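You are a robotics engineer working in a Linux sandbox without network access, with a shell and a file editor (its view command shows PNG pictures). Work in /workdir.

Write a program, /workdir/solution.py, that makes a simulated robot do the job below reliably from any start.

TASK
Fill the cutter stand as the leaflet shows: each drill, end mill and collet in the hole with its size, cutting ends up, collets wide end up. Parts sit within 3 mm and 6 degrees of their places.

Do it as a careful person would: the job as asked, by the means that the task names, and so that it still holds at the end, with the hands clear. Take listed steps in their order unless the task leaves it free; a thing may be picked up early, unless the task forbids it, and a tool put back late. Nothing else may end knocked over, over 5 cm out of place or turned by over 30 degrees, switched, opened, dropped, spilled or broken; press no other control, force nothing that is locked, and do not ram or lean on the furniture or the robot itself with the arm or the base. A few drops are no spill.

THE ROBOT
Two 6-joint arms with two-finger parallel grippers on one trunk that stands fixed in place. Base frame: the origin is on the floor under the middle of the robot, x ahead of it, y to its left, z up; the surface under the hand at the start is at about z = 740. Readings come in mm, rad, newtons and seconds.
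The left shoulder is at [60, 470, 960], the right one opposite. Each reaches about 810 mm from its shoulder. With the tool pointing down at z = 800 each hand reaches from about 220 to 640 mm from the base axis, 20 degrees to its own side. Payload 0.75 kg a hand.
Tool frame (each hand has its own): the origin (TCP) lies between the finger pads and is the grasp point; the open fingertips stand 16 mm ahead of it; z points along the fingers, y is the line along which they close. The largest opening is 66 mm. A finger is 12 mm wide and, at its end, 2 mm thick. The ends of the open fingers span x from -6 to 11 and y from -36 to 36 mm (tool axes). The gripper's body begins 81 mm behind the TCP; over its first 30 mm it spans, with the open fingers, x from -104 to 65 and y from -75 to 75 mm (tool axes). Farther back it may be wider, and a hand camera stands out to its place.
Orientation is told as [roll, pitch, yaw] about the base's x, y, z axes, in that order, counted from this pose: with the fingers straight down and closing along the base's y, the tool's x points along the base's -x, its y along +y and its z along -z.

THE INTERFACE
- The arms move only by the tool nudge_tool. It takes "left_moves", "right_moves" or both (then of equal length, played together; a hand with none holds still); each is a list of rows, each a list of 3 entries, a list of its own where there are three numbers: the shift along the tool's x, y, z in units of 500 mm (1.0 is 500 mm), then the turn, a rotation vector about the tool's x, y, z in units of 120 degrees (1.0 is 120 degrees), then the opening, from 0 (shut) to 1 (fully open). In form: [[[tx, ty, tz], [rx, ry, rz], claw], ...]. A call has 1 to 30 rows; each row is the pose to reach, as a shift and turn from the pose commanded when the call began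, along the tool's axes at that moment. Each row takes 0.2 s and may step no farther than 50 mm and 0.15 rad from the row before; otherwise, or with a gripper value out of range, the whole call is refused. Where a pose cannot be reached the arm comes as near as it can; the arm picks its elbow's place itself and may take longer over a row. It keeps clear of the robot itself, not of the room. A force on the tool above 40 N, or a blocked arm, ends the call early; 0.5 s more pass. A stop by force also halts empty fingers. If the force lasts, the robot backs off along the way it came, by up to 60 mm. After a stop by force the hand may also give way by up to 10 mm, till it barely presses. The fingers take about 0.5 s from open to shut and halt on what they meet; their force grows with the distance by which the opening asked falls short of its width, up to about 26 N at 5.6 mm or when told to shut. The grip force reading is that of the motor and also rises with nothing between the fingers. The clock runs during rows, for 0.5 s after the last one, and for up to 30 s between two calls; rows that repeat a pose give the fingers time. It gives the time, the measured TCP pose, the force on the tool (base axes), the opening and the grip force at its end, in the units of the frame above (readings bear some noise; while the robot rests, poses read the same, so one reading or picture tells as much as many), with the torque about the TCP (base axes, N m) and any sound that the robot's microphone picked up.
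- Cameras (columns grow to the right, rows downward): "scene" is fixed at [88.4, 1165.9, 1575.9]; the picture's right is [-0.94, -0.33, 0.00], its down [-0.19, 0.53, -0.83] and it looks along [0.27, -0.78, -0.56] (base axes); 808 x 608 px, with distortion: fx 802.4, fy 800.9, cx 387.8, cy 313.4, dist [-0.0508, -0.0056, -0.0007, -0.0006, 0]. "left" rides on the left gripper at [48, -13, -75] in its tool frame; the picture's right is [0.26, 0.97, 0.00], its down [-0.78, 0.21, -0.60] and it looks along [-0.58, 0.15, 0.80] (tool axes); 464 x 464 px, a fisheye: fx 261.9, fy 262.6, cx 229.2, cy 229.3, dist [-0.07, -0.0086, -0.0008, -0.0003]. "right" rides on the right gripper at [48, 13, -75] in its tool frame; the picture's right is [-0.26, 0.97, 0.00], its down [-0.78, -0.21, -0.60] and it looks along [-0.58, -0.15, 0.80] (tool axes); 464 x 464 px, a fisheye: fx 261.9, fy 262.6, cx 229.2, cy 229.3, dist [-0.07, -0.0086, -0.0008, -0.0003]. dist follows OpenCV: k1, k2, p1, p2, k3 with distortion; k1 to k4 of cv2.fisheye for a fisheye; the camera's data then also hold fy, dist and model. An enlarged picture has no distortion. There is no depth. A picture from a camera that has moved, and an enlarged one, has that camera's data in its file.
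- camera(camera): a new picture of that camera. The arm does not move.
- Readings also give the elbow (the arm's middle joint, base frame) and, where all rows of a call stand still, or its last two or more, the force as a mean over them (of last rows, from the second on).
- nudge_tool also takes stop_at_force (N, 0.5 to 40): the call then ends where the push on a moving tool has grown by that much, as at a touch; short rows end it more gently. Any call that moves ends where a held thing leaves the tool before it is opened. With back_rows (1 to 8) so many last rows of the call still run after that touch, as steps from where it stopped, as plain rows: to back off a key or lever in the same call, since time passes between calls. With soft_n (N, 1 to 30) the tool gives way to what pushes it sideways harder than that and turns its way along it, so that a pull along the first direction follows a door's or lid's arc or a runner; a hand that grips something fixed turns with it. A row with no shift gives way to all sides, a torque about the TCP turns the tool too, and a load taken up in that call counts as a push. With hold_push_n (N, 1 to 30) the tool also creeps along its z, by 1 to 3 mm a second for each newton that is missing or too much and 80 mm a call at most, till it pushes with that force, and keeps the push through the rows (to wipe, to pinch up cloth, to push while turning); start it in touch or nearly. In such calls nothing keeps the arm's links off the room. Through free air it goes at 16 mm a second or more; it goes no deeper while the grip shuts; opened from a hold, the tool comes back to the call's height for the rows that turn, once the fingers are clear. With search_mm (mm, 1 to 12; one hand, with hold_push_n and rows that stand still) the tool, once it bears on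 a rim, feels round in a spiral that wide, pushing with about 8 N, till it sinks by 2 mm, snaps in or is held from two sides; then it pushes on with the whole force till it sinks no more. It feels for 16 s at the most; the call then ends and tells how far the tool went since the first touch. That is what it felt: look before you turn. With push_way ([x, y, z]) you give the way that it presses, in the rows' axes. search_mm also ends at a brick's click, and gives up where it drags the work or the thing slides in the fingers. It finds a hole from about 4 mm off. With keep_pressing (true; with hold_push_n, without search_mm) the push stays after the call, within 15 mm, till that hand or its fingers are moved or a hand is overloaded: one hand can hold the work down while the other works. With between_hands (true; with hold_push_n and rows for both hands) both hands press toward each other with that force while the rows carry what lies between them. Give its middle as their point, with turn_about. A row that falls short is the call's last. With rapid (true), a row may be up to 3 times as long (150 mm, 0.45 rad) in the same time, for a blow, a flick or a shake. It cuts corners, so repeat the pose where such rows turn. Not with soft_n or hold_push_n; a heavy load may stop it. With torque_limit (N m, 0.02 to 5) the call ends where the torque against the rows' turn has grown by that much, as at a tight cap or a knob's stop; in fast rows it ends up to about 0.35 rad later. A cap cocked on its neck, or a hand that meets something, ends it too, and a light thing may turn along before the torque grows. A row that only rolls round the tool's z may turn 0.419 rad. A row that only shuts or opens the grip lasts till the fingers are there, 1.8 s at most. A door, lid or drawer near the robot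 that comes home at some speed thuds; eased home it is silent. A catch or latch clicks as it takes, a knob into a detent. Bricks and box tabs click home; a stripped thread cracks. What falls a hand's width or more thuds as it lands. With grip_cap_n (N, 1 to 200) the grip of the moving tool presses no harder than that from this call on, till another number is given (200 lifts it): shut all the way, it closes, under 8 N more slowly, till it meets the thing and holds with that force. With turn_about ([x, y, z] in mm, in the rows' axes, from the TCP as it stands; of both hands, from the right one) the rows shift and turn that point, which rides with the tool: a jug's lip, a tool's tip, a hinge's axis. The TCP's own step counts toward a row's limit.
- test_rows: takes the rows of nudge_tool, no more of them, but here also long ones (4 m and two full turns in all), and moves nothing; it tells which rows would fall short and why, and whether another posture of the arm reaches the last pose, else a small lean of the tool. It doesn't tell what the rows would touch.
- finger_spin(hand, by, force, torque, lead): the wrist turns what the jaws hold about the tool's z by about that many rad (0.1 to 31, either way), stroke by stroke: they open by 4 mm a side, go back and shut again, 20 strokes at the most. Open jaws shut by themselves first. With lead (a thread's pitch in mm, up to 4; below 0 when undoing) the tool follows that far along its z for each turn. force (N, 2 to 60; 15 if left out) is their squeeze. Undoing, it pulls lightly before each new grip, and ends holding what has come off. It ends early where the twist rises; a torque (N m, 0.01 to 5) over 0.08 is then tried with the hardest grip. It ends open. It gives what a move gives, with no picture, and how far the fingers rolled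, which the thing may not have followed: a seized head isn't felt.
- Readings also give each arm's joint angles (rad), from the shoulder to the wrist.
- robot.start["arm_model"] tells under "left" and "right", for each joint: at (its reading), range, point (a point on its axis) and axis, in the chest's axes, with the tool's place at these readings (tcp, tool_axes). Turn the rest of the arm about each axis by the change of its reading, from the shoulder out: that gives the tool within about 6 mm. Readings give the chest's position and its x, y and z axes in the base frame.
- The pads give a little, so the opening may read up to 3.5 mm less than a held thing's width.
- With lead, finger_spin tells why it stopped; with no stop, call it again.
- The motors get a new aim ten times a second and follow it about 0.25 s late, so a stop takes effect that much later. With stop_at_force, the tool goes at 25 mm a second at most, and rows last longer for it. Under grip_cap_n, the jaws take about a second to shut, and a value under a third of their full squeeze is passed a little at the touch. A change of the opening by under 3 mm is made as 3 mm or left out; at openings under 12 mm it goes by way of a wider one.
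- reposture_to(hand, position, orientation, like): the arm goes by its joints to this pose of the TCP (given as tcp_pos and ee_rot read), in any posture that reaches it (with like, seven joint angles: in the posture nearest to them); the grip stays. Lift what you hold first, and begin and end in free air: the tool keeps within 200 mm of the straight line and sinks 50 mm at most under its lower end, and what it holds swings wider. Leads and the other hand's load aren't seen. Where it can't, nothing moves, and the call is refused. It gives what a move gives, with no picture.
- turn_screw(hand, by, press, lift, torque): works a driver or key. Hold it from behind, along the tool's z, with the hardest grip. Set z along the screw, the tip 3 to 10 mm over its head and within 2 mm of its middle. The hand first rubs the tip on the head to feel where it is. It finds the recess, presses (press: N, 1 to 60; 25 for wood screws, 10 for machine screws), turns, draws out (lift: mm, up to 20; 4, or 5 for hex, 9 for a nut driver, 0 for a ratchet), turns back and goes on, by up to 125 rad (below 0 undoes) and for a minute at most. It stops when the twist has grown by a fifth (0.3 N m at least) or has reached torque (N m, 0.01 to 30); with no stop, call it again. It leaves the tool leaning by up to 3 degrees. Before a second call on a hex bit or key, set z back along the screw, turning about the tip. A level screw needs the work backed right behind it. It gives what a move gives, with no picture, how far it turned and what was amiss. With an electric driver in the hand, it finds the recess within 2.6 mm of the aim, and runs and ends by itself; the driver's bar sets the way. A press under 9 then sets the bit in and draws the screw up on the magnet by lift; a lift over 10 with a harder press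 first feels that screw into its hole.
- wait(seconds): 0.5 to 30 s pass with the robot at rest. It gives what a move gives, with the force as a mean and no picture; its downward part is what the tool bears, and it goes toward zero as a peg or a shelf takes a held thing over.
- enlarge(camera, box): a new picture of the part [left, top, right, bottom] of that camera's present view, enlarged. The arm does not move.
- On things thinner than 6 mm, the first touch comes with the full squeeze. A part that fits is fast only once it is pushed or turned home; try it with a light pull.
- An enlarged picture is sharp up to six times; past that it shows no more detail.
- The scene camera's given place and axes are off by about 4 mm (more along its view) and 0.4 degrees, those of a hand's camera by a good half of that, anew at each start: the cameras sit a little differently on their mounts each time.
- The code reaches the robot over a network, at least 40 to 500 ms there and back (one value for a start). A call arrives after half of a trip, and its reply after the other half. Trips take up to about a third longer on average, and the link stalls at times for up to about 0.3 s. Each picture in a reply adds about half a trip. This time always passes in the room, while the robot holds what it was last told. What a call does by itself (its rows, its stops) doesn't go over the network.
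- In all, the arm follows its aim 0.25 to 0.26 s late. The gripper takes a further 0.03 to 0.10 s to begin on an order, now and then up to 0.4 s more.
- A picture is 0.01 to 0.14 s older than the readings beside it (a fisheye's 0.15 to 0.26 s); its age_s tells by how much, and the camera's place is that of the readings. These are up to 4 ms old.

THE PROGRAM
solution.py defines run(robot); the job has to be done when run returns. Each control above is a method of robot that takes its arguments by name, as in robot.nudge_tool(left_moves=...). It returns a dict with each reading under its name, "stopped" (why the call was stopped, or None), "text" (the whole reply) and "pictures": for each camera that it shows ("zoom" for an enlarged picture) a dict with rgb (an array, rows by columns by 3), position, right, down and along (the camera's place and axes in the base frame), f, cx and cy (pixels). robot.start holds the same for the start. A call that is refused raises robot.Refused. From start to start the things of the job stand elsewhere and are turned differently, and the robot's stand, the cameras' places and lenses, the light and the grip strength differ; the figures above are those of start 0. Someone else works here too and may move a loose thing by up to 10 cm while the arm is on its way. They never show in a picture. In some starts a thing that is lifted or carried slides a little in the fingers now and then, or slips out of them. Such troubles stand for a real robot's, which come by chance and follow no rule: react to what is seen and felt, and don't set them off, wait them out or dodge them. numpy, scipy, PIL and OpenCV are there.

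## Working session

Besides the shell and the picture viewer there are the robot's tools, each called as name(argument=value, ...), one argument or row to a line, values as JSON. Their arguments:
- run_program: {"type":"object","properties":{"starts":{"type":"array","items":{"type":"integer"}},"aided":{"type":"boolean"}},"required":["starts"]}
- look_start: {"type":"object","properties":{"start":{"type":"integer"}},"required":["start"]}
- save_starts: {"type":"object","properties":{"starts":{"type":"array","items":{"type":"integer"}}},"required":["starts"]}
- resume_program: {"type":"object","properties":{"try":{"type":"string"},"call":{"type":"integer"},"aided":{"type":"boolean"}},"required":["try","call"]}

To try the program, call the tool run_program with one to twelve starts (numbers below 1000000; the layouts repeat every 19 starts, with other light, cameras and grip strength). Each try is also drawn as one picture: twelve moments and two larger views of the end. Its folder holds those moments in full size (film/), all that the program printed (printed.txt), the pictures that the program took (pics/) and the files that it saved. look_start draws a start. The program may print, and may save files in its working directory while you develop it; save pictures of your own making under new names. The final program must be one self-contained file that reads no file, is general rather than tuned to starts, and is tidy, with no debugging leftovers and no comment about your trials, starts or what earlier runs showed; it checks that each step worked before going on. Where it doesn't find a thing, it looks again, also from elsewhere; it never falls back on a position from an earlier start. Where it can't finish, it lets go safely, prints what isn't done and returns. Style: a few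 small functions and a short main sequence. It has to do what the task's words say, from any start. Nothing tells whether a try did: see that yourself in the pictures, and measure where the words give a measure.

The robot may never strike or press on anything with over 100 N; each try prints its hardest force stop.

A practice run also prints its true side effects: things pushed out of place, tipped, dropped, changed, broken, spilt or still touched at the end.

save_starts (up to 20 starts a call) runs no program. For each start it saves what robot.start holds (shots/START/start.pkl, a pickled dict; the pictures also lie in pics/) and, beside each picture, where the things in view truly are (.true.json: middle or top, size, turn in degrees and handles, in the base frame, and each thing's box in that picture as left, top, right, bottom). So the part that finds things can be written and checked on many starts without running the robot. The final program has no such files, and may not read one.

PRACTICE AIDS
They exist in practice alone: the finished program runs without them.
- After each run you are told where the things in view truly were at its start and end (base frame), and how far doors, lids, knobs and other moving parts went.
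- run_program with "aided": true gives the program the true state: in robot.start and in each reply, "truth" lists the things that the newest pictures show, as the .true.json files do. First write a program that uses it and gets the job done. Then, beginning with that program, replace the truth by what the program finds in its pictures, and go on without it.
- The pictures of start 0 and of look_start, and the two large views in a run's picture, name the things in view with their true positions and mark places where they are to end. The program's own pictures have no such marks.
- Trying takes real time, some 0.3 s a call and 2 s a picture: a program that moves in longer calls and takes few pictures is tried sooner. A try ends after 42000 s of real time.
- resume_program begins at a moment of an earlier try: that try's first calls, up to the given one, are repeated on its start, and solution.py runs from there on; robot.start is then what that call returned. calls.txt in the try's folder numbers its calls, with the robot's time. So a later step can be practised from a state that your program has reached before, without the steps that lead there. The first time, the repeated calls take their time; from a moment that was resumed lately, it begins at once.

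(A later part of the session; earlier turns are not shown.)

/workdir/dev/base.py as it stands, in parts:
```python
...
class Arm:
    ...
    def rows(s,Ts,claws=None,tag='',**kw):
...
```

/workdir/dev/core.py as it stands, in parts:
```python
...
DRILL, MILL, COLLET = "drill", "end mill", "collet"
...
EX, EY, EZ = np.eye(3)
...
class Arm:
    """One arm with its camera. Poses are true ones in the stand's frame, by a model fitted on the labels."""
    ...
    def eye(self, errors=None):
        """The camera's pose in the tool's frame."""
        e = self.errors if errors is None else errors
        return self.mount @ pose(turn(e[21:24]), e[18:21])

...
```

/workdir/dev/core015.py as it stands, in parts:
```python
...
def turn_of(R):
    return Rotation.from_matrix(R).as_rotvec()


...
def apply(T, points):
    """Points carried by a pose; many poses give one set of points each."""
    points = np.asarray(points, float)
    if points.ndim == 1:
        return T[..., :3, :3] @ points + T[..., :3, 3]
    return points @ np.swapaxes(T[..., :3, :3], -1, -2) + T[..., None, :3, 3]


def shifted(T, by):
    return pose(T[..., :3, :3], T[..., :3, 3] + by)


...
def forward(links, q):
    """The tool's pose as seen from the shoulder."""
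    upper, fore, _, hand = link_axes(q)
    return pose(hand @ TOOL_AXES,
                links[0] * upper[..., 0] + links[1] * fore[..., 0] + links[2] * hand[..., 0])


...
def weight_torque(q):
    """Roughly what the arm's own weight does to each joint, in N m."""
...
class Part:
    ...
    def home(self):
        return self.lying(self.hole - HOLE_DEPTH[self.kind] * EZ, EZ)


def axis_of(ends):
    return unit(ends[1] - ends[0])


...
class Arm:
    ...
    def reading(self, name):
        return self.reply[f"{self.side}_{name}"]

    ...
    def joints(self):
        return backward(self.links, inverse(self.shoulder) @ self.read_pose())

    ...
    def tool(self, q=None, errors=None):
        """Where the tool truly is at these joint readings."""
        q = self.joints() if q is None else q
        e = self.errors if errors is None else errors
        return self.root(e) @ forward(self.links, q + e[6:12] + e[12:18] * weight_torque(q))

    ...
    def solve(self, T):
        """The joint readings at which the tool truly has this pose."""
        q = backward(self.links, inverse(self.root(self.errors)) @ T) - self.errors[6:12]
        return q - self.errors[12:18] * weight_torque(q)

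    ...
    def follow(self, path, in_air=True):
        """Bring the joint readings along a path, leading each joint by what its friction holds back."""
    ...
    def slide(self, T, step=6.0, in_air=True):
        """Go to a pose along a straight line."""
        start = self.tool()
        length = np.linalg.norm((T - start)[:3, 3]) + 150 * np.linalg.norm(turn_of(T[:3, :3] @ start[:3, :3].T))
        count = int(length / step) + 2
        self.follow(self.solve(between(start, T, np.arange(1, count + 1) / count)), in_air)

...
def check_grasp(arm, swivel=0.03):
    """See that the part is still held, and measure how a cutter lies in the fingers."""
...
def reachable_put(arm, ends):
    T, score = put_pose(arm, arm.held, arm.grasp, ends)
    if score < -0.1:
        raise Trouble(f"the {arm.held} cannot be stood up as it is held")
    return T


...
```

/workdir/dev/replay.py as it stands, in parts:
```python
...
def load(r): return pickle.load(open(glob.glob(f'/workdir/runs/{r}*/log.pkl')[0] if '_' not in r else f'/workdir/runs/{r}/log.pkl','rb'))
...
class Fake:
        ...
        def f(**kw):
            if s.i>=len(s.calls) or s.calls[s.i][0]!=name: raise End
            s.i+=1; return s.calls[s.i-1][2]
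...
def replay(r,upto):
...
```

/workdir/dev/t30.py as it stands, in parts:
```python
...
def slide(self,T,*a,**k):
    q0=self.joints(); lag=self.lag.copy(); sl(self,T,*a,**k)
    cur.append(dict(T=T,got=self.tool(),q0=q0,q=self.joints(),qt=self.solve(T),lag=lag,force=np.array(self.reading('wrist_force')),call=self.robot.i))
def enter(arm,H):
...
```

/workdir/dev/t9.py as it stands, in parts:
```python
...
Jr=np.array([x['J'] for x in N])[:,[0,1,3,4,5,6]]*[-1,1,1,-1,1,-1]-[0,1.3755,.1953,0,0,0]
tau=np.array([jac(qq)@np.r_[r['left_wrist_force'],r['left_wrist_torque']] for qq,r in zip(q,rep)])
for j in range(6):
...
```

```bash
cd /workdir/dev; cat > t34.py <<'E'
from replay import *
L=load('015_start4')
np.set_printoptions(precision=1,suppress=True,linewidth=220,formatter={'float':lambda x:'%5.0f'%x})
prev=None;k=0
for i,(n,kw,r) in enumerate(L['calls']):
    if n=='nudge_tool' and prev:
        s='left' if 'left_moves' in kw else 'right'; rows=kw[s+'_moves']
        if np.abs([row[:2] for row in rows]).max()<1e-9 and rows[0][2]>0:
            k+=1
            if k<30: print(i+1,s,(np.array(r[s+'_joint angles'])-prev[s+'_joint angles'])*1000,np.round(np.array(r[s+'_tcp_pos'])-prev[s+'_tcp_pos'],1).tolist())
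    if 'left_tcp_pos' in r: prev=r
E
python3 t34.py; sed -n 1,12p /workdir/runs/016_start4/calls.txt | cut -c1-200
```

```text
71 left [    0     0     0     0     0     0     0] [0.0, 0.0, 0.0]
83 left [    0     0     0     0     0     0     0] [0.0, 0.2, 0.0]
89 right [    0     0     0     0     0     0     0] [0.0, 0.0, 0.0]
102 right [    0     0     0     0     0     0     0] [0.0, 0.0, 0.0]
110 right [    0     0     0     2     0     0     0] [-0.1, 0.0, 0.1]
115 right [    0     0     0     2     0    -2     0] [-0.1, -0.1, -0.2]
120 right [    0     0     0     2     0     3     0] [-0.5, -0.8, 0.1]
131 right [    0     0     0     0     0     0     0] [-0.1, 0.0, -0.2]
135 left [    0     0     0     0     0     0     0] [-0.1, 0.0, 0.0]
152 left [    0     0     0     0     0     0     0] [-0.1, 0.2, -0.1]
157 left [    0    -1     0     0     0     0     0] [0.0, 0.0, 0.1]
333 left [    0     0     0     0    -7    -3     7] [-0.5, -1.3, -1.0]
338 left [    0     0     0     0     0     0     0] [0.1, -0.1, 0.2]
355 left [    0     0     0     0     2     0     0] [-0.1, 0.0, -0.1]
359 left [    0     0     0     0     0     0     0] [0.0, 0.0, 0.1]
376 left [   -2     0     0    -2    -2    -1     0] [0.2, -0.3, -0.1]
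380 left [    0     0     0     0    11     1    -2] [-0.3, 1.1, -0.3]
433 left [    0    14     0     0    13    -9     3] [-2.0, -0.2, -9.3]
437 left [    0     0     0    -2     0     0     0] [0.2, -0.2, 0.6]
454 left [    0     0     0     0    12     3    -7] [0.0, 1.9, -0.7]
458 left [    0     0     0     1     0     0     0] [0.0, 0.0, 0.3]
481 left [    0     0     0     0     4     4     0] [-0.2, 0.5, -0.2]
487 right [    0     0     0     0     0    -2     0] [0.4, -0.1, -0.1]
504 right [    0     0     0    -2     0     0     0] [0.1, 0.3, 0.3]
509 right [    0     0     0     0     0     0     0] [0.0, 0.0, 0.1]
533 right [    0     0     0     0    -1    -7    -2] [-0.2, 1.3, -0.4]
537 right [   -2     0     0     0     0     0     0] [0.0, -0.3, 0.2]
551 left [    0     0     0     0     0     0     0] [0.0, 0.0, 0.0]
557 right [    0     0     0     0     0     0     4] [-0.1, -0.1, 0.0]
1 3.8 s nudge_tool
2 8.4 s nudge_tool
3 8.4 s camera
4 14.9 s nudge_tool
5 16.0 s wait
6 16.1 s camera
7 22.9 s nudge_tool
8 24.9 s nudge_tool
9 25.9 s wait
10 26.0 s camera
11 32.8 s nudge_tool
12 36.8 s nudge_tool
```

```bash
cd /workdir; cat > dev/e1.py <<'E'
import numpy as np
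def main(C,robot,say,arms,parts):
    from core import EZ,shifted,apply
    np.set_printoptions(precision=1,suppress=True,linewidth=220,formatter={'float':lambda x:'%5.1f'%x})
    arm=[a for a in arms if a.held][0]; part=arm.held; depth=C.HOLE_DEPTH[part.kind]
    arm.go(shifted(C.reachable_put(arm,part.home()),(depth+40)*EZ))
    foot=lambda q: apply(arm.tool(q),arm.grasp[0])-part.hole
    J=lambda: np.array(arm.reading('joint angles'))[[0,1,3,4,5,6]]*1000
    j0=J()
    def show(tag): say(tag,foot(arm.joints()),J()-j0,'%.1f'%arm.reply['t'])
    def raw(rows,**k): arm.reply=robot.nudge_tool(left_moves=[[(np.array(t)/500).tolist(),[0,0,0],0] for t in rows],**k)
    show('start')
    say(robot.test_rows(left_moves=[[[0.01,0,0],[0,0,0],0]])['text'])
    for k in range(5): raw([[0.002*(-1)**k,0,0]]*2); show('tiny')
    for k in range(6): raw([[0.2*(-1)**k,0,0]]*2); show('0.2 ')
    for k in range(6): raw([[0.6*(-1)**k,0,0]]*2); show('0.6 ')
    for k in range(6): raw([[1.5*(-1)**k,0,0]]*2); show('1.5 ')
    for k in range(6): raw([[1.5*(-1)**k,0,0]]*8); show('1.5L')
    for k in range(6): raw([[5,0,0],[10,0,0],[5,0,0],[0,0,0],[0,0,0]]); show('loop')
    for k in range(6): raw([[5,0,0],[10,0,0],[5,0,0]]+[[0,0,0]]*8); show('loopL')
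    for k in range(3): arm.reply=robot.wait(seconds=2); show('wait')
E
```

```text
(no output)
```

resume_program(
  try="015_start4",
  call=165,
)

```text
start 4: the program ran to its end; ended at 421 s after 48 calls; force stops 0; side effects: new drill is still touched; picture: runs/017_start4/film.png
truly, at the start (base frame, mm): six millimetre collet middle [316.0, -305.0, 771.0], turned 84.0 degrees; eight millimetre collet middle [269.0, -305.0, 771.0], turned -154.0 degrees; ten millimetre collet middle [516.0, 1.0, 771.0], turned -129.0 degrees; twelve millimetre collet middle [373.0, -290.0, 771.0], turned 144.0 degrees; fourteen millimetre collet middle [277.0, -56.0, 771.0], turned 151.0 degrees; sixteen millimetre collet middle [280.0, -195.0, 771.0], turned -90.0 degrees; six millimetre end mill middle [448.0, -143.0, 770.0], turned -90.0 degrees; eight millimetre end mill middle [448.0, -303.0, 772.0], turned -90.0 degrees; ten millimetre end mill middle [448.0, -223.0, 773.0], turned -90.0 degrees; twelve millimetre end mill middle [448.0, -103.0, 774.0], turned -90.0 degrees; fourteen millimetre end mill middle [448.0, -263.0, 776.0], turned -90.0 degrees; sixteen millimetre end mill middle [448.0, -183.0, 777.0], turned -90.0 degrees; six millimetre jobber drill middle [364.0, 433.0, 770.0], turned -90.0 degrees; seven millimetre jobber drill middle [369.0, 293.0, 771.0], turned -90.0 degrees; eight millimetre jobber drill middle [372.0, 363.0, 772.0], turned -90.0 degrees; nine millimetre jobber drill middle [374.0, 468.0, 772.0], turned -90.0 degrees
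truly, at the end (base frame, mm): six millimetre collet middle [316.0, -305.0, 771.0], turned 84.0 degrees; eight millimetre collet middle [269.0, -305.0, 771.0], turned -154.0 degrees; ten millimetre collet middle [293.0, 71.0, 771.0], turned -129.0 degrees; twelve millimetre collet middle [373.0, -290.0, 771.0], turned 144.0 degrees; fourteen millimetre collet middle [277.0, -56.0, 771.0], turned 151.0 degrees; sixteen millimetre collet middle [280.0, -195.0, 771.0], turned -90.0 degrees; six millimetre end mill middle [448.0, -143.0, 770.0], turned -90.0 degrees; eight millimetre end mill middle [448.0, -303.0, 772.0], turned -90.0 degrees; ten millimetre end mill middle [448.0, -223.0, 773.0], turned -90.0 degrees; twelve millimetre end mill middle [448.0, -103.0, 774.0], turned -90.0 degrees; fourteen millimetre end mill middle [448.0, -263.0, 776.0], turned -90.0 degrees; sixteen millimetre end mill middle [448.0, -183.0, 777.0], turned -90.0 degrees; six millimetre jobber drill middle [364.0, 433.0, 770.0], turned -90.0 degrees; seven millimetre jobber drill middle [369.0, 293.0, 771.0], turned -90.0 degrees; eight millimetre jobber drill middle [467.0, 116.0, 899.0], turned -100.0 degrees; nine millimetre jobber drill middle [467.0, 80.0, 836.0], turned -89.0 degrees
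```

```bash
cd /workdir; cat runs/017_start4/out.txt
```

```text
[3] start [ -0.4   0.5  37.6] [  0.0   0.0   0.0   0.0   0.0   0.0] 351.4
[4] every row is in reach
[5] tiny [ -0.3   0.5  37.7] [  0.0   0.0   0.0   2.0   0.0   0.0] 352.5
[6] tiny [ -0.2   0.4  37.8] [  0.0   0.0  -1.0   2.0   0.0   0.0] 353.4
[7] tiny [ -0.1   0.4  37.9] [  0.0   0.0  -1.0   2.0   0.0   0.0] 354.4
[8] tiny [  0.0   0.3  38.1] [  0.0   0.0  -1.0   2.0   0.0   0.0] 355.4
[9] tiny [ -0.0   0.3  38.1] [  0.0   0.0  -1.0   2.0   0.0   0.0] 356.4
[10] 0.2  [  0.2  -0.2  38.2] [  0.0   0.0  -1.0   2.0   0.0   0.0] 357.3
[11] 0.2  [  0.4  -0.2  38.3] [  0.0   0.0  -1.0   2.0   2.0   0.0] 358.3
[12] 0.2  [  0.4  -0.2  38.4] [  0.0   0.0  -3.0   2.0   2.0   0.0] 359.3
[13] 0.2  [  0.5  -0.2  38.4] [  0.0   0.0  -3.0   2.0   2.0   0.0] 360.2
[14] 0.2  [  0.3  -0.0  38.2] [  0.0   0.0  -3.0   6.0   2.0  -2.0] 361.2
[15] 0.2  [  0.3  -0.1  38.3] [  0.0   0.0  -3.0   4.0   2.0  -2.0] 362.2
[16] 0.6  [  0.6  -0.2  38.6] [  0.0   0.0  -3.0   2.0   2.0  -2.0] 363.1
[17] 0.6  [  0.6  -0.2  38.6] [  0.0   0.0  -3.0   2.0   2.0  -3.0] 364.1
[18] 0.6  [  0.5   0.1  38.4] [  0.0   0.0  -3.0   6.0   2.0  -5.0] 365.1
[19] 0.6  [  0.5   0.0  38.5] [  0.0   0.0  -3.0   6.0   2.0  -5.0] 366.1
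[20] 0.6  [  0.6   0.0  38.6] [  0.0   0.0  -3.0   6.0   2.0  -5.0] 367.0
[21] 0.6  [  0.7  -0.2  38.6] [  0.0   0.0  -3.0   6.0   2.0  -5.0] 368.0
[22] 1.5  [  0.9  -0.1  39.2] [  0.0   0.0  -3.0   0.0   2.0  -3.0] 369.0
[23] 1.5  [  0.9  -0.0  39.2] [  0.0   0.0  -3.0   0.0   2.0  -3.0] 369.9
[24] 1.5  [  0.9  -0.0  39.2] [  0.0   0.0  -3.0  -1.0   2.0  -3.0] 370.9
[25] 1.5  [  0.9   0.1  39.1] [  0.0   0.0  -3.0  -1.0   2.0  -3.0] 371.9
[26] 1.5  [  1.1   0.4  39.2] [  0.0   0.0  -3.0  -1.0   3.0  -3.0] 372.9
[27] 1.5  [  1.2   0.6  39.1] [  0.0   0.0  -3.0   0.0   3.0  -3.0] 373.8
[28] 1.5L [  0.9   0.7  38.9] [  0.0   0.0  -1.0   0.0   3.0  -2.0] 376.0
[29] 1.5L [  0.8   0.8  38.8] [  0.0   0.0  -1.0   0.0   3.0  -2.0] 378.2
[30] 1.5L [  0.9   0.8  38.8] [  0.0   0.0  -1.0  -1.0   3.0  -2.0] 380.4
[31] 1.5L [  0.8   0.9  38.7] [  0.0   0.0  -1.0   0.0   3.0  -2.0] 382.5
[32] 1.5L [  0.7   0.8  38.7] [  0.0   0.0  -1.0   0.0   3.0  -2.0] 384.7
[33] 1.5L [  0.2   1.0  38.3] [  0.0   0.0  -1.0   7.0   3.0  -3.0] 386.9
[34] loop [ -1.7   1.2  36.5] [  3.0   2.0   4.0   0.0   5.0   2.0] 388.4
[35] loop [ -1.8   1.4  36.1] [  3.0   2.0   4.0   2.0   7.0   2.0] 390.0
[36] loop [ -1.3   0.9  34.6] [  3.0   5.0   0.0   4.0   3.0  -5.0] 391.6
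[37] loop [ -1.0   0.5  35.1] [  3.0   5.0   0.0   0.0   3.0   0.0] 393.2
[38] loop [ -1.3   0.4  35.4] [  3.0   5.0   0.0   0.0   5.0   0.0] 394.7
[39] loop [ -1.4   0.7  34.8] [  3.0   5.0   2.0  -1.0   3.0   2.0] 396.3
[40] loopL [ -1.1   0.5  35.2] [  1.0   5.0   0.0  -3.0   5.0   5.0] 399.1
[41] loopL [ -1.2   1.6  34.5] [  1.0   5.0   2.0   4.0   5.0  -3.0] 401.9
[42] loopL [ -0.9   0.9  35.0] [  1.0   5.0   0.0   0.0   3.0   0.0] 404.6
[43] loopL [ -1.4   1.4  34.7] [  1.0   5.0   4.0  -1.0   5.0   4.0] 407.4
[44] loopL [ -1.6   1.0  34.8] [  3.0   5.0   2.0   0.0   5.0   0.0] 410.2
[45] loopL [ -1.2   0.4  35.5] [  3.0   5.0   2.0  -1.0   5.0   5.0] 412.9
[46] wait [ -0.9   0.1  35.9] [  1.0   5.0   0.0  -1.0   5.0   4.0] 415.5
[47] wait [ -0.5   0.2  36.1] [  1.0   5.0  -1.0  -1.0   3.0   4.0] 418.1
[48] wait [ -0.3   0.1  36.4] [  1.0   5.0  -1.0  -1.0   3.0   4.0] 420.6
[48] real time 69
```

```bash
cd /workdir/dev; cat > t35.py <<'E'
from replay import *
np.set_printoptions(precision=1,suppress=True,linewidth=220,formatter={'float':lambda x:'%4.1f'%x})
for r in (0,4,7,14):
  n=0; out=[]
  for a in pickle.load(open(f'/tmp/att_015_start{r}.pkl','rb')):
    n+=1
    if a['ok'] and a['part'][0]!=COLLET:
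        s=a['stages']; T=s[1]['got']; f=apply(T,a['grasp'][0])-a['hole']; y=T[:3,1]; al=np.cross(y,EZ)
        ax=T[:3,:3]@axis_of(a['grasp'])
        out.append(f"{a['part'][0][0]}{a['part'][1]:2d}{a['side'][0]} n{n:2d} al {f@al:4.1f} ac {f@y:4.1f} z {f[2]:4.1f} hd {np.degrees(np.arctan2(al[1],al[0])):3.0f}")
    if a['ok']: n=0
  print(r); 
  for k in range(0,len(out),3): print('   '+' | '.join(out[k:k+3]))
E
python3 t35.py
```

```text
0
   d 9l n10 al  0.9 ac  0.1 z -5.9 hd  -0 | d 8l n 2 al  1.6 ac -0.0 z -4.7 hd  -5 | d 7l n 2 al  0.8 ac -0.1 z -6.8 hd  -0
   d 6l n 1 al  0.6 ac  0.3 z -5.5 hd  -0 | d12l n 1 al  1.2 ac  0.7 z -7.1 hd -10 | d11l n 2 al  0.6 ac  0.4 z -6.6 hd -15
   d10l n 2 al  1.1 ac -0.2 z -8.0 hd  -0 | e16l n 1 al  0.1 ac -0.1 z -8.0 hd  -5 | e14l n 1 al -0.4 ac -0.2 z -8.3 hd -15
   e12l n 1 al -0.1 ac  0.1 z -6.4 hd -15 | e10l n 2 al -0.4 ac  0.1 z -7.9 hd  -5 | e 8l n 3 al  1.0 ac  0.2 z -5.9 hd   0
   e 6l n 3 al  1.2 ac -0.1 z -7.8 hd  10
4
   d 9l n 1 al  0.9 ac  0.4 z -5.7 hd  -0 | d 8l n25 al  2.1 ac  0.4 z -5.6 hd  -5 | d 7l n 1 al  0.0 ac  0.7 z -7.1 hd  -5
   d 6l n 1 al  2.2 ac -0.0 z -6.5 hd  -0 | d12l n 7 al  3.9 ac  0.4 z -6.8 hd -15 | d11l n 1 al  1.0 ac  0.1 z -7.4 hd -15
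   d10l n 2 al  1.1 ac  0.9 z -8.0 hd  -0 | e16r n 1 al  1.5 ac  0.9 z -6.0 hd  25 | e14r n 2 al  1.2 ac  0.6 z -8.6 hd   0
   e12l n 2 al  1.6 ac -1.0 z -5.1 hd -10 | e10l n 1 al  0.2 ac  0.6 z -6.6 hd -10 | e 8l n 1 al -0.5 ac  0.5 z -7.7 hd  -5
   e 6l n 1 al  1.0 ac  2.8 z -4.9 hd   1
7
   d 9l n 1 al  0.7 ac  0.1 z -6.9 hd -10 | d 8l n 1 al  1.0 ac -0.1 z -6.5 hd -10 | d 7l n 1 al -0.3 ac  0.5 z -7.2 hd -10
   d 6l n 4 al -0.0 ac -0.0 z -6.4 hd  -0 | d12l n10 al  0.0 ac  0.7 z -7.7 hd -30 | d11l n 1 al  1.0 ac -0.0 z -6.3 hd -25
   d10l n 1 al -0.5 ac -0.2 z -8.0 hd  -5 | e16l n 2 al  1.1 ac -0.2 z -7.0 hd -25 | e14l n 1 al -0.3 ac  0.5 z -8.2 hd -15
   e12l n 1 al  1.5 ac  0.5 z -6.3 hd -15 | e10l n 1 al  0.6 ac -1.2 z -7.3 hd -10 | e 8l n 1 al -0.5 ac -0.6 z -7.7 hd   0
   e 6l n 1 al  0.2 ac -0.3 z -7.2 hd   0
14
   d 9l n 1 al  1.1 ac -0.2 z -7.5 hd  -0 | d 8l n 2 al  1.4 ac  0.5 z -4.4 hd   0 | d 7l n 1 al -0.3 ac  0.6 z -7.2 hd  -0
   d 6l n 8 al -1.5 ac  0.1 z -8.0 hd   0 | d12l n 1 al  0.0 ac  0.7 z -7.9 hd -15 | d11l n 1 al  1.6 ac -0.2 z -8.7 hd -10
   d10l n 2 al  0.4 ac  0.4 z -8.3 hd   0 | e16l n 3 al  1.0 ac  0.0 z -7.3 hd -10 | e14l n 1 al -1.4 ac -0.5 z -8.0 hd -10
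   e12l n 1 al  0.6 ac -0.2 z -6.4 hd -10 | e10l n 1 al -0.1 ac -0.5 z -7.2 hd  -5 | e 8l n 4 al -0.9 ac -0.2 z -7.6 hd   0
   e 6l n 1 al  0.4 ac -1.1 z -4.7 hd   5
```

```bash
cd /workdir/dev; cat > t36.py <<'E'
from replay import *
rows=[]; f=core.Arm.send
def send(self,*a,**k):
    f(self,*a,**k); q=self.joints(); T=forward(self.links,q); F=np.array(self.reading('wrist_force')); M=np.array(self.reading('wrist_torque'))
    tau=[]
    for d in np.eye(6)*1e-5:
        U=forward(self.links,q+d); tau.append(((U-T)[:3,3]@F/1000+turn_of(U[:3,:3]@T[:3,:3].T)@M)/1e-5)
    rows.append((self.sign,*(self.command-q),*tau,*weight_torque(q)))
core.Arm.send=send
for r in ('015_start4','015_start0'):
    rows.clear(); replay(r,2000); A=np.array(rows); A=A[A[:,0]==1]
    for j in range(6):
        X=np.c_[A[:,7+j],A[:,13+j],np.ones(len(A))]; c=np.linalg.lstsq(X,A[:,1+j],rcond=None)[0]
        print(j,'mrad/Nm %.1f grav %.2f off %.1f res %.1f  tau sd %.2f'%(c[0]*1000,c[1]*1000,c[2]*1000,(X@c-A[:,1+j]).std()*1000,A[:,7+j].std()))
E
python3 t36.py
```

```text
Trouble: the 8 mm drill does not go into its hole
Trouble: the 8 mm drill does not go into its hole
Trouble: the 8 mm drill does not go into its hole
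Trouble: the right arm stopped: out of reach
Trouble: the right arm stopped: out of reach
Trouble: the right arm stopped: out of reach
Trouble: the right arm stopped: out of reach
Trouble: the right arm stopped: out of reach
Trouble: the right arm stopped: out of reach
Not in the stand: 16 mm collet
replayed 899
0 mrad/Nm -0.5 grav 0.00 off -2.5 res 3.0  tau sd 0.53
1 mrad/Nm -4.4 grav -1.88 off 11.0 res 3.5  tau sd 1.09
2 mrad/Nm -0.8 grav -1.65 off 7.7 res 4.2  tau sd 1.01
3 mrad/Nm -4.5 grav -0.19 off 0.6 res 7.5  tau sd 0.27
4 mrad/Nm -2.4 grav -3.21 off -3.2 res 4.5  tau sd 0.64
5 mrad/Nm -32.1 grav 23.31 off -4.5 res 6.2  tau sd 0.08
Trouble: the 9 mm drill does not go into its hole
Trouble: the fingers shut to 15.1 mm on the 6 mm end mill
All parts stand in their holes.
replayed 793
0 mrad/Nm -2.4 grav 0.00 off -1.7 res 3.7  tau sd 0.59
1 mrad/Nm -3.6 grav -2.33 off 12.7 res 3.7  tau sd 0.94
2 mrad/Nm -1.0 grav -4.12 off 19.6 res 4.9  tau sd 1.10
3 mrad/Nm -8.7 grav -3.29 off 4.3 res 7.0  tau sd 0.24
4 mrad/Nm -1.2 grav -5.27 off -2.3 res 4.3  tau sd 0.62
5 mrad/Nm -8.6 grav 48.64 off -5.0 res 6.7  tau sd 0.06
```

```bash
cd /workdir; cat > dev/e1.py <<'E'
import numpy as np
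def main(C,robot,say,arms,parts):
    from core import EZ,shifted,apply
    np.set_printoptions(precision=1,suppress=True,linewidth=220,formatter={'float':lambda x:'%5.1f'%x})
    arm=[a for a in arms if a.held][0]; part=arm.held; depth=C.HOLE_DEPTH[part.kind]
    arm.go(shifted(C.reachable_put(arm,part.home()),(depth+12)*EZ))
    foot=lambda q=None: apply(arm.tool(q),arm.grasp[0])-part.hole
    def jac(q): return np.array([(foot(q+d)-foot(q-d))/2e-4 for d in np.eye(6)*1e-4]).T
    rng=np.random.default_rng(0)
    for rep in range(45):
        if rep%3==0: C.check_grasp(arm,0.05); off=np.append(rng.uniform(-2.2,2.2,2)+[.5,.5],0)
        H=C.reachable_put(arm,part.home())
        arm.slide(shifted(H,(depth+8)*EZ+off),3)
        for z in (5,3,3,3):
            q=arm.joints(); J=jac(q)[:,:3]; aim=off+[0,0,z]
            if z==3 and np.abs((foot()-aim)/[1,1,2]).max()<0.7: break
            d=np.append(np.linalg.solve(J,aim-foot()),[0,0,0]); arm.follow([q+d/2,q+d])
        f0=foot(); J=jac(arm.joints()); c0=arm.command.copy(); v=rep%3
        down=np.array([0,1,0,0,0,0])/-J[2,1]
        lead=arm.lag[1,1]*-J[2,1]
        cm=[c0+down*s for s in np.linspace(lead,lead+f0[2]+4,4)]
        if v==1: cm+=[cm[-1]+np.array([0,1,1.4,0,0,0])*1e-3*s for s in (2,4,6,6)]
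        if v==2:
            c1=cm[-1]
            for k in range(20):
                a=k*np.pi*2/5; r=4.5*min(1,(k+1)/8,(20-k)/3)
                cm.append(c1+np.append(np.linalg.solve(J[:,:3],[r*np.cos(a),r*np.sin(a),0]),[0,0,0])+np.array([0,0.5,1,0,0,0])*3e-3)
        arm.send(cm+cm[-1:]); f1=foot()
        say('V%d'%v,'IN ' if f1[2]<-2.5 else 'no ','off',off[:2],'hover',f0,'end',f1,'F',np.array(arm.reading('wrist_force')))
        arm.slide(shifted(arm.tool(),(12-f1[2])*EZ),4,in_air=False)
E
```

```text
(no output)
```

resume_program(
  try="015_start4",
  call=165,
)

```text
start 4: the program ran to its end; ended at 947 s after 310 calls; force stops 0; side effects: new drill is still touched; picture: runs/018_start4/film.png
truly, at the start (base frame, mm): six millimetre collet middle [316.0, -305.0, 771.0], turned 84.0 degrees; eight millimetre collet middle [269.0, -305.0, 771.0], turned -154.0 degrees; ten millimetre collet middle [516.0, 1.0, 771.0], turned -129.0 degrees; twelve millimetre collet middle [373.0, -290.0, 771.0], turned 144.0 degrees; fourteen millimetre collet middle [277.0, -56.0, 771.0], turned 151.0 degrees; sixteen millimetre collet middle [280.0, -195.0, 771.0], turned -90.0 degrees; six millimetre end mill middle [448.0, -143.0, 770.0], turned -90.0 degrees; eight millimetre end mill middle [448.0, -303.0, 772.0], turned -90.0 degrees; ten millimetre end mill middle [448.0, -223.0, 773.0], turned -90.0 degrees; twelve millimetre end mill middle [448.0, -103.0, 774.0], turned -90.0 degrees; fourteen millimetre end mill middle [448.0, -263.0, 776.0], turned -90.0 degrees; sixteen millimetre end mill middle [448.0, -183.0, 777.0], turned -90.0 degrees; six millimetre jobber drill middle [364.0, 433.0, 770.0], turned -90.0 degrees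; seven millimetre jobber drill middle [369.0, 293.0, 771.0], turned -90.0 degrees; eight millimetre jobber drill middle [372.0, 363.0, 772.0], turned -90.0 degrees; nine millimetre jobber drill middle [374.0, 468.0, 772.0], turned -90.0 degrees
truly, at the end (base frame, mm): six millimetre collet middle [316.0, -305.0, 771.0], turned 84.0 degrees; eight millimetre collet middle [269.0, -305.0, 771.0], turned -154.0 degrees; ten millimetre collet middle [293.0, 71.0, 771.0], turned -129.0 degrees; twelve millimetre collet middle [373.0, -290.0, 771.0], turned 144.0 degrees; fourteen millimetre collet middle [277.0, -56.0, 771.0], turned 151.0 degrees; sixteen millimetre collet middle [280.0, -195.0, 771.0], turned -90.0 degrees; six millimetre end mill middle [448.0, -143.0, 770.0], turned -90.0 degrees; eight millimetre end mill middle [448.0, -303.0, 772.0], turned -90.0 degrees; ten millimetre end mill middle [448.0, -223.0, 773.0], turned -90.0 degrees; twelve millimetre end mill middle [448.0, -103.0, 774.0], turned -90.0 degrees; fourteen millimetre end mill middle [448.0, -263.0, 776.0], turned -90.0 degrees; sixteen millimetre end mill middle [448.0, -183.0, 777.0], turned -90.0 degrees; six millimetre jobber drill middle [364.0, 433.0, 770.0], turned -90.0 degrees; seven millimetre jobber drill middle [369.0, 293.0, 771.0], turned -90.0 degrees; eight millimetre jobber drill middle [466.0, 119.0, 875.0], turned -97.0 degrees; nine millimetre jobber drill middle [467.0, 80.0, 836.0], turned -89.0 degrees
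```

```bash
cd /workdir; cut -c1-130 runs/018_start4/out.txt
```

```text
[6]   held l [0.9, 0.85, 0.82, 0.79] foot moved [ -0.2  -0.3  -0.3] gap 6.8
[10] V0 no  off [  1.1  -0.5] hover [  1.5  -1.1   3.9] end [  1.0  -0.2   0.1] F [ -1.8   2.8   6.4]
[17] V1 no  off [  1.1  -0.5] hover [  1.3  -0.6   3.4] end [  1.7  -1.0   0.1] F [  0.3  -0.6   8.2]
[22] V2 IN  off [  1.1  -0.5] hover [  0.9  -0.8   3.1] end [ -2.3   2.1  -7.7] F [ -3.0   4.8   2.9]
[26]   held l [0.9, 0.91, 0.7, 0.76] foot moved [ -1.8  -0.2   4.5] gap 6.8
[29] V0 no  off [ -1.5  -1.6] hover [ -1.5  -1.4   4.2] end [ -2.4  -0.2  -0.3] F [ -0.4   1.1   3.6]
[36] V1 no  off [ -1.5  -1.6] hover [ -1.9  -0.7   2.2] end [ -0.9  -0.7  -0.4] F [  0.8  -0.9   6.7]
[41] V2 no  off [ -1.5  -1.6] hover [ -1.5  -2.3   3.2] end [ -0.9  -0.9  -0.3] F [ -3.3   3.3   4.7]
[45]   held l [0.92, 0.8, 0.85, 0.72] foot moved [  0.1   0.1  -0.2] gap 6.8
[49] V0 no  off [  1.9   2.3] hover [  2.2   3.0   2.0] end [  1.5   3.2  -0.5] F [ -3.6   5.6   2.8]
[55] V1 no  off [  1.9   2.3] hover [  1.4   2.5   2.6] end [  1.9   3.5  -0.5] F [ -1.1   1.2   8.9]
[62] V2 no  off [  1.9   2.3] hover [  2.7   1.2   4.3] end [  2.8   1.1  -0.5] F [ -3.9   4.4   5.6]
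[66]   held l [0.9, 0.79, 0.85, 0.7] foot moved [  0.1   0.1  -0.3] gap 6.8
[72] V0 no  off [  1.0   1.5] hover [  0.5   1.2   2.4] end [  0.1   1.8  -0.8] F [ -0.4   0.6   4.5]
[76] V1 no  off [  1.0   1.5] hover [  0.7   1.9   4.3] end [  0.3   3.0  -0.6] F [ -3.3   3.7   8.6]
[81] V2 IN  off [  1.0   1.5] hover [  0.8   1.8   4.1] end [ -2.9   2.3  -9.0] F [ -3.4   4.1   0.6]
[85]   held l [0.92, 0.83, 0.83, 0.79] foot moved [ -2.5  -0.3   3.2] gap 6.8
[91] V0 no  off [  0.7   2.4] hover [  0.4   2.9   1.8] end [  0.3   3.1  -0.1] F [ -4.8   7.3   4.8]
[98] V1 no  off [  0.7   2.4] hover [  0.4   3.5   1.7] end [  1.5   3.8  -0.1] F [ -0.5   0.6   7.4]
[103] V2 no  off [  0.7   2.4] hover [  0.1   2.5   2.4] end [  0.9   2.3  -0.1] F [ -4.1   4.6   5.6]
[107]   held l [0.91, 0.77, 0.83, 0.73] foot moved [ -0.0   0.2   0.2] gap 6.8
[111] V0 no  off [  1.9  -1.7] hover [  2.2  -2.1   3.5] end [  2.2  -1.4  -0.2] F [ -3.7   3.2   6.3]
[116] V1 no  off [  1.9  -1.7] hover [  2.1  -1.5   2.4] end [  2.4  -0.8  -0.3] F [ -2.2   1.9   8.8]
[123] V2 no  off [  1.9  -1.7] hover [  1.7  -1.6   1.8] end [  2.4  -1.5  -0.3] F [ -4.7   5.3   5.4]
[127]   held l [0.92, 0.82, 0.85, 0.76] foot moved [  0.4  -0.0  -0.2] gap 6.8
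[133] V0 no  off [  2.1  -1.6] hover [  2.1  -2.5   3.6] end [  1.9  -2.3  -0.2] F [ -5.6   6.7   7.6]
[140] V1 IN  off [  2.1  -1.6] hover [ -0.0  -0.2   0.0] end [  0.0   0.5  -4.2] F [  0.8  -1.1   3.3]
[146] V2 no  off [  2.1  -1.6] hover [  2.5  -2.0   3.5] end [  3.1  -2.8  -0.3] F [ -2.2   1.9   8.2]
[150]   held l [0.89, 0.84, 0.83, 0.78] foot moved [ -0.0  -0.0  -0.3] gap 6.8
[155] V0 no  off [  1.5  -0.9] hover [  1.2  -1.0   2.3] end [  1.7  -1.5  -0.3] F [ -3.7   4.5   4.6]
[161] V1 no  off [  1.5  -0.9] hover [  2.0  -1.5   2.9] end [  1.5  -0.9  -0.2] F [  0.2  -1.2   8.1]
[166] V2 no  off [  1.5  -0.9] hover [  1.1  -1.6   3.7] end [  2.1  -1.9  -0.3] F [ -1.6   0.4   5.5]
[170]   held l [0.88, 0.84, 0.85, 0.77] foot moved [ -0.0  -0.0   0.2] gap 6.8
[175] V0 no  off [  2.1   0.7] hover [  1.9   0.6   1.8] end [  2.4   0.0  -0.3] F [ -4.4   5.8   4.7]
[182] V1 IN  off [  2.1   0.7] hover [  1.5   1.6   2.5] end [ -0.3   0.8  -5.6] F [  1.9  -1.6   4.0]
[186] V2 IN  off [  2.1   0.7] hover [  2.1   1.4   3.9] end [ -1.6   1.7  -7.6] F [ -2.0   1.4   1.3]
[190]   held l [0.92, 0.85, 0.84, 0.78] foot moved [ -1.1   0.0   1.3] gap 6.8
[196] V0 no  off [ -0.4   0.2] hover [  0.8   0.7   3.4] end [  0.8   1.8  -0.4] F [  0.2  -0.6   4.3]
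[203] V1 IN  off [ -0.4   0.2] hover [  0.6   0.7   3.7] end [ -0.9   1.3  -5.0] F [ -0.1   2.9   3.1]
[208] V2 IN  off [ -0.4   0.2] hover [ -0.8   0.1   2.0] end [ -3.0   0.9  -7.2] F [  0.4  -2.0   2.2]
[212]   held l [0.92, 0.85, 0.83, 0.82] foot moved [ -1.9   0.2   1.7] gap 6.8
[217] V0 no  off [ -1.6  -1.2] hover [ -1.7  -1.2   2.9] end [ -1.8  -0.9   0.1] F [ -4.3   3.4   5.7]
[224] V1 IN  off [ -1.6  -1.2] hover [ -0.5  -2.2   3.6] end [ -1.0   0.6  -4.8] F [  1.3  -0.2   3.8]
[229] V2 IN  off [ -1.6  -1.2] hover [ -1.9  -0.9   3.8] end [ -2.8   1.3  -7.5] F [ -0.9   4.4   0.4]
[233]   held l [0.91, 0.76, 0.84, 0.8] foot moved [ -1.6  -0.1   1.9] gap 6.8
[237] V0 no  off [  1.3   1.1] hover [  1.9   1.6   3.9] end [  1.7   3.1   0.1] F [ -4.9   5.4   5.2]
[243] V1 no  off [  1.3   1.1] hover [  1.8   0.6   2.4] end [  2.1   1.6  -0.1] F [ -0.1  -0.1   8.5]
[249] V2 no  off [  1.3   1.1] hover [  1.2   1.2   2.9] end [  2.0   1.1  -0.2] F [ -4.5   4.4   5.5]
[253]   held l [0.9, 0.73, 0.86, 0.77] foot moved [ -0.1   0.5   1.3] gap 6.8
[259] V0 no  off [  1.0  -0.0] hover [ -0.0   0.1   2.5] end [ -0.3   0.6  -1.3] F [ -3.6   4.7   4.5]
[263] V1 IN  off [  1.0  -0.0] hover [  0.7   0.3   3.8] end [ -0.0   1.4  -4.4] F [ -1.6   2.6   2.2]
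[269] V2 no  off [  1.0  -0.0] hover [  1.4   0.5   2.2] end [  3.2   1.2  -0.7] F [ -0.9   1.4   3.6]
[273]   held l [0.89, 0.68, 0.77, 0.69] foot moved [  0.4   0.1   0.0] gap 6.8
[279] V0 no  off [  2.7   2.6] hover [  1.6   2.9   1.9] end [  1.7   3.0  -1.0] F [ -2.7   1.7   4.6]
[284] V1 no  off [  2.7   2.6] hover [  2.8   2.8   3.5] end [  3.2   3.4  -1.0] F [  1.1  -2.2   6.8]
[290] V2 no  off [  2.7   2.6] hover [  2.9   3.0   1.9] end [  4.1   3.1  -0.9] F [ -0.3   0.5   5.2]
[294]   held l [0.9, 0.67, 0.71, 0.7] foot moved [ -0.0  -0.1   0.0] gap 6.8
[298] V0 no  off [  1.3   1.2] hover [  1.0   1.7   3.3] end [  0.7   1.5  -1.8] F [ -1.6   1.9   4.2]
[302] V1 no  off [  1.3   1.2] hover [  1.8   0.5   4.0] end [  0.8   2.2  -1.2] F [ -1.0   0.7   4.3]
[309] V2 IN  off [  1.3   1.2] hover [  1.1   1.0   3.7] end [ -2.4   1.9  -8.0] F [ -2.1   2.4  -0.4]
[310] real time 747
```

```bash
cd /workdir; cat > dev/e1.py <<'E'
import numpy as np
def main(C,robot,say,arms,parts):
    from core import EZ,shifted,apply
    np.set_printoptions(precision=1,suppress=True,linewidth=220,formatter={'float':lambda x:'%5.1f'%x})
    arm=[a for a in arms if a.held][0]; part=arm.held; depth=C.HOLE_DEPTH[part.kind]
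    arm.go(shifted(C.reachable_put(arm,part.home()),(depth+12)*EZ))
    foot=lambda q=None: apply(arm.tool(q),arm.grasp[0])-part.hole
    def jac(q): return np.array([(foot(q+d)-foot(q-d))/2e-4 for d in np.eye(6)*1e-4]).T
    rng=np.random.default_rng(0); look=True
    for rep in range(45):
        if look: C.check_grasp(arm,0.05)
        if rep%3==0: a=rep/3*2.4; off=np.array([np.cos(a),np.sin(a),0])*[0,1.3,2,1.3,2][rep//3%5]+[0,.9,0]
        H=C.reachable_put(arm,part.home())
        arm.slide(shifted(H,(depth+6)*EZ+off),3)
        f0=foot(); J=jac(arm.joints()); c0=arm.command.copy(); v=rep%3; Ji=np.linalg.inv(J[:,:3])
        cm=[]
        for k in range(30):
            a=k*np.pi*2/5; env=min(1,(k+1)/2,(29-k)/3); z=np.interp(k,[0,3,26,29],[f0[2],2.5,-5,-6])
            mid=Ji@(off+[0,0,z]-f0)
            if v<2: d=Ji@np.array([np.cos(a),np.sin(a),0])*[3.5,5.5][v]
            else: d=np.array([np.cos(a)*(arm.lag[0,1]+0.002),np.sin(a)*-(arm.lag[1,1]+.002),np.sin(a)*(arm.lag[2,1]+.003)])
            cm.append(c0+np.append(mid+d*env,[0,0,0]))
        arm.send(cm); f1=foot(); look=f1[2]<-2.5 or rep%3==2
        say('V%d'%v,'IN ' if f1[2]<-2.5 else 'no ','off',off[:2]-[0,.9],'hover',f0,'end',f1,'F',np.array(arm.reading('wrist_force')))
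        arm.slide(shifted(arm.tool(),(12-f1[2])*EZ),4,in_air=False)
    say(arm.lag.T*1000)
E
```

```text
(no output)
```

resume_program(
  try="015_start4",
  call=165,
)

```text
start 4: the program ran to its end; ended at 886 s after 213 calls; force stops 0; side effects: new drill is still touched; picture: runs/019_start4/film.png
truly, at the start (base frame, mm): six millimetre collet middle [316.0, -305.0, 771.0], turned 84.0 degrees; eight millimetre collet middle [269.0, -305.0, 771.0], turned -154.0 degrees; ten millimetre collet middle [516.0, 1.0, 771.0], turned -129.0 degrees; twelve millimetre collet middle [373.0, -290.0, 771.0], turned 144.0 degrees; fourteen millimetre collet middle [277.0, -56.0, 771.0], turned 151.0 degrees; sixteen millimetre collet middle [280.0, -195.0, 771.0], turned -90.0 degrees; six millimetre end mill middle [448.0, -143.0, 770.0], turned -90.0 degrees; eight millimetre end mill middle [448.0, -303.0, 772.0], turned -90.0 degrees; ten millimetre end mill middle [448.0, -223.0, 773.0], turned -90.0 degrees; twelve millimetre end mill middle [448.0, -103.0, 774.0], turned -90.0 degrees; fourteen millimetre end mill middle [448.0, -263.0, 776.0], turned -90.0 degrees; sixteen millimetre end mill middle [448.0, -183.0, 777.0], turned -90.0 degrees; six millimetre jobber drill middle [364.0, 433.0, 770.0], turned -90.0 degrees; seven millimetre jobber drill middle [369.0, 293.0, 771.0], turned -90.0 degrees; eight millimetre jobber drill middle [372.0, 363.0, 772.0], turned -90.0 degrees; nine millimetre jobber drill middle [374.0, 468.0, 772.0], turned -90.0 degrees
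truly, at the end (base frame, mm): six millimetre collet middle [316.0, -305.0, 771.0], turned 84.0 degrees; eight millimetre collet middle [269.0, -305.0, 771.0], turned -154.0 degrees; ten millimetre collet middle [293.0, 71.0, 771.0], turned -129.0 degrees; twelve millimetre collet middle [373.0, -290.0, 771.0], turned 144.0 degrees; fourteen millimetre collet middle [277.0, -56.0, 771.0], turned 151.0 degrees; sixteen millimetre collet middle [280.0, -195.0, 771.0], turned -90.0 degrees; six millimetre end mill middle [448.0, -143.0, 770.0], turned -90.0 degrees; eight millimetre end mill middle [448.0, -303.0, 772.0], turned -90.0 degrees; ten millimetre end mill middle [448.0, -223.0, 773.0], turned -90.0 degrees; twelve millimetre end mill middle [448.0, -103.0, 774.0], turned -90.0 degrees; fourteen millimetre end mill middle [448.0, -263.0, 776.0], turned -90.0 degrees; sixteen millimetre end mill middle [448.0, -183.0, 777.0], turned -90.0 degrees; six millimetre jobber drill middle [364.0, 433.0, 770.0], turned -90.0 degrees; seven millimetre jobber drill middle [369.0, 293.0, 771.0], turned -90.0 degrees; eight millimetre jobber drill middle [465.0, 117.0, 875.0], turned -95.0 degrees; nine millimetre jobber drill middle [467.0, 80.0, 836.0], turned -89.0 degrees
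```

```bash
cd /workdir; cut -c1-130 runs/019_start4/out.txt | sed -e 's/held l \[.*\] foot/foot/' -e 's/  */ /g'
```

```text
[6] foot moved [ -0.1 -0.2 1.0] gap 6.8
[8] V0 no off [ 0.0 0.0] hover [ 1.0 0.2 6.3] end [ 0.5 0.4 -0.9] F [ -1.6 3.3 2.7]
[11] V1 IN off [ 0.0 0.0] hover [ 0.8 -0.7 8.8] end [ -0.8 1.9 -5.4] F [ -4.5 6.6 1.8]
[15] foot moved [ -1.1 -0.3 2.0] gap 6.8
[17] V2 no off [ 0.0 0.0] hover [ -0.9 0.2 5.6] end [ 0.4 0.8 -1.9] F [ -5.4 4.7 5.8]
[21] foot moved [ -0.9 0.0 1.1] gap 6.8
[23] V0 no off [ -1.0 0.9] hover [ -1.1 1.0 4.8] end [ 1.0 2.7 -0.2] F [ -3.8 5.1 2.2]
[26] V1 IN off [ -1.0 0.9] hover [ 1.6 1.9 8.1] end [ -2.9 1.6 -6.0] F [ -0.5 -0.2 -1.9]
[30] foot moved [ -2.4 -0.2 3.7] gap 6.8
[32] V2 no off [ -1.0 0.9] hover [ -2.7 3.7 1.1] end [ 1.3 0.8 1.3] F [ -1.6 2.1 2.8]
[36] foot moved [ -0.0 0.3 0.2] gap 6.8
[38] V0 no off [ 0.2 -2.0] hover [ -0.6 -1.2 6.2] end [ 2.8 -2.6 -0.2] F [ -0.6 0.6 2.0]
[41] V1 IN off [ 0.2 -2.0] hover [ 2.1 -2.1 8.5] end [ -0.8 0.9 -5.5] F [ -1.1 2.8 0.8]
[45] foot moved [ -0.8 -0.2 0.9] gap 6.8
[47] V2 no off [ 0.2 -2.0] hover [ -1.6 -0.2 6.6] end [ 2.2 -2.8 -0.4] F [ -2.9 3.6 5.0]
[51] foot moved [ -0.0 0.2 0.7] gap 6.8
[53] V0 no off [ 0.8 1.0] hover [ -0.5 4.8 0.7] end [ 1.1 -0.8 -0.3] F [ -3.1 5.1 -1.4]
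[56] V1 no off [ 0.8 1.0] hover [ 0.9 0.4 8.4] end [ 3.4 2.7 -0.9] F [ -2.1 2.9 1.5]
[59] V2 no off [ 0.8 1.0] hover [ 0.7 -0.3 7.1] end [ 2.2 2.2 -0.6] F [ -4.2 4.0 2.2]
[63] foot moved [ -0.1 0.1 0.6] gap 6.8
[65] V0 no off [ -2.0 -0.3] hover [ -1.1 1.9 5.5] end [ -1.5 -0.6 -1.0] F [ -3.0 4.3 2.4]
[68] V1 no off [ -2.0 -0.3] hover [ -0.6 0.7 7.0] end [ 0.2 1.5 -1.8] F [ -1.7 3.4 3.4]
[71] V2 no off [ -2.0 -0.3] hover [ -1.4 0.1 7.2] end [ -0.4 0.2 -1.2] F [ -2.6 4.0 2.9]
[75] foot moved [ -0.1 -0.1 -0.3] gap 6.8
[77] V0 IN off [ 0.0 0.0] hover [ 1.1 0.2 7.6] end [ 0.5 1.1 -2.7] F [ -1.9 3.0 1.7]
[81] foot moved [ -0.1 -0.1 -0.0] gap 6.8
[83] V1 IN off [ 0.0 0.0] hover [ 0.6 0.5 7.0] end [ 0.3 0.8 -4.2] F [ -3.2 4.9 2.9]
[87] foot moved [ -0.5 -0.0 1.1] gap 6.8
[89] V2 no off [ 0.0 0.0] hover [ -0.0 2.0 3.7] end [ 1.3 -0.1 -2.2] F [ 1.5 -1.9 2.7]
[93] foot moved [ -0.0 0.2 0.3] gap 6.8
[95] V0 no off [ -0.3 1.3] hover [ -1.2 2.0 3.6] end [ 1.0 3.7 -0.9] F [ -3.6 4.3 1.2]
[98] V1 IN off [ -0.3 1.3] hover [ 1.0 2.0 8.8] end [ 0.4 1.0 -4.4] F [ -0.3 3.9 -1.2]
[102] foot moved [ -1.0 0.1 0.5] gap 6.8
[104] V2 no off [ -0.3 1.3] hover [ -0.3 3.2 4.8] end [ 0.4 1.7 -0.6] F [ -2.6 3.8 1.9]
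[108] foot moved [ 0.0 0.2 0.2] gap 6.8
[110] V0 no off [ -0.9 -1.8] hover [ 0.7 -1.8 8.4] end [ -0.4 -1.3 -0.8] F [ 1.4 0.0 1.2]
[113] V1 IN off [ -0.9 -1.8] hover [ -1.3 -1.6 5.9] end [ 0.6 0.4 -2.7] F [ -0.1 -0.2 1.2]
[117] foot moved [ -0.3 0.0 -0.0] gap 6.8
[119] V2 no off [ -0.9 -1.8] hover [ 0.4 -1.2 7.7] end [ 0.4 0.5 -2.0] F [ -2.5 5.5 3.0]
[123] foot moved [ -0.0 -0.0 0.2] gap 6.8
[125] V0 no off [ 1.2 0.4] hover [ 0.4 1.5 5.9] end [ 1.7 2.0 -0.9] F [ -3.2 2.5 2.5]
[128] V1 IN off [ 1.2 0.4] hover [ 2.0 1.3 6.7] end [ 0.9 0.5 -4.0] F [ 0.0 -1.7 1.1]
[132] foot moved [ -0.2 -0.2 -0.7] gap 6.8
[134] V2 IN off [ 1.2 0.4] hover [ 1.3 1.9 6.5] end [ 0.6 0.4 -3.3] F [ -2.9 1.9 4.3]
[138] foot moved [ 0.0 0.2 0.4] gap 6.8
[140] V0 no off [ -1.8 0.8] hover [ -3.2 2.7 2.4] end [ 0.2 2.1 0.9] F [ 1.1 -0.4 1.7]
[143] V1 no off [ -1.8 0.8] hover [ -0.4 0.7 7.1] end [ -0.6 1.4 -1.3] F [ -0.7 3.0 1.1]
[146] V2 no off [ -1.8 0.8] hover [ -2.3 1.6 6.0] end [ -0.0 1.6 0.3] F [ -0.7 0.8 3.3]
[150] foot moved [ -0.3 0.1 0.9] gap 6.8
[152] V0 no off [ 0.0 0.0] hover [ -2.8 1.2 5.3] end [ 3.7 0.3 -0.7] F [ -1.6 3.8 0.1]
[155] V1 no off [ 0.0 0.0] hover [ 0.9 0.4 4.4] end [ 0.8 1.8 -1.5] F [ -2.3 3.3 1.2]
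[158] V2 IN off [ 0.0 0.0] hover [ 0.3 2.1 7.5] end [ 1.1 0.1 -3.0] F [ -0.6 -0.5 4.2]
[162] foot moved [ -0.0 0.0 0.1] gap 6.8
[164] V0 no off [ 0.4 1.2] hover [ 1.1 3.3 3.7] end [ 1.2 1.6 0.9] F [ -5.4 6.7 1.7]
[167] V1 IN off [ 0.4 1.2] hover [ 0.8 0.7 8.1] end [ 0.5 1.4 -5.5] F [ -0.2 1.5 -1.6]
[171] foot moved [ -0.5 -0.2 0.6] gap 6.8
[173] V2 IN off [ 0.4 1.2] hover [ 0.6 3.3 6.8] end [ 0.8 0.6 -4.7] F [ 4.6 -2.9 -0.8]
[177] foot moved [ -0.4 -0.0 0.4] gap 6.8
[179] V0 no off [ -1.7 -1.0] hover [ -1.7 -0.2 5.9] end [ -0.1 0.2 -0.8] F [ -2.1 3.3 2.2]
[182] V1 no off [ -1.7 -1.0] hover [ -1.1 -1.5 7.8] end [ -0.3 1.1 -2.0] F [ -3.6 6.9 1.5]
[185] V2 no off [ -1.7 -1.0] hover [ -1.5 -1.3 6.3] end [ -0.7 0.5 -2.5] F [ -2.1 4.8 -0.8]
[189] foot moved [ -1.1 0.1 0.8] gap 6.8
[191] V0 IN off [ 1.3 -0.3] hover [ 0.3 0.8 7.1] end [ 1.2 0.0 -4.5] F [ -2.7 2.1 2.3]
[195] foot moved [ 0.1 0.1 0.1] gap 6.8
[197] V1 no off [ 1.3 -0.3] hover [ 0.3 1.1 5.2] end [ 4.2 1.1 -0.7] F [ -3.5 5.6 2.6]
[200] V2 IN off [ 1.3 -0.3] hover [ 2.1 1.2 5.2] end [ 0.4 0.2 -3.4] F [ -5.1 5.9 0.6]
[204] foot moved [ -0.1 0.1 0.4] gap 6.8
[206] V0 no off [ -1.2 1.6] hover [ -4.3 4.3 2.4] end [ 4.5 0.5 3.4] F [ -2.8 3.8 2.5]
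[209] V1 no off [ -1.2 1.6] hover [ -1.7 1.9 3.7] end [ 2.1 2.6 1.2] F [ -1.5 0.9 0.8]
[212] V2 no off [ -1.2 1.6] hover [ 1.6 3.0 8.2] end [ -1.7 1.1 -1.1] F [ -0.4 1.0 2.7]
[213] [[ 0.5 7.9 -2.3 0.6 4.9 1.8]
 [ 4.5 9.5 5.6 4.1 2.8 5.3]]
[213] real time 667
```

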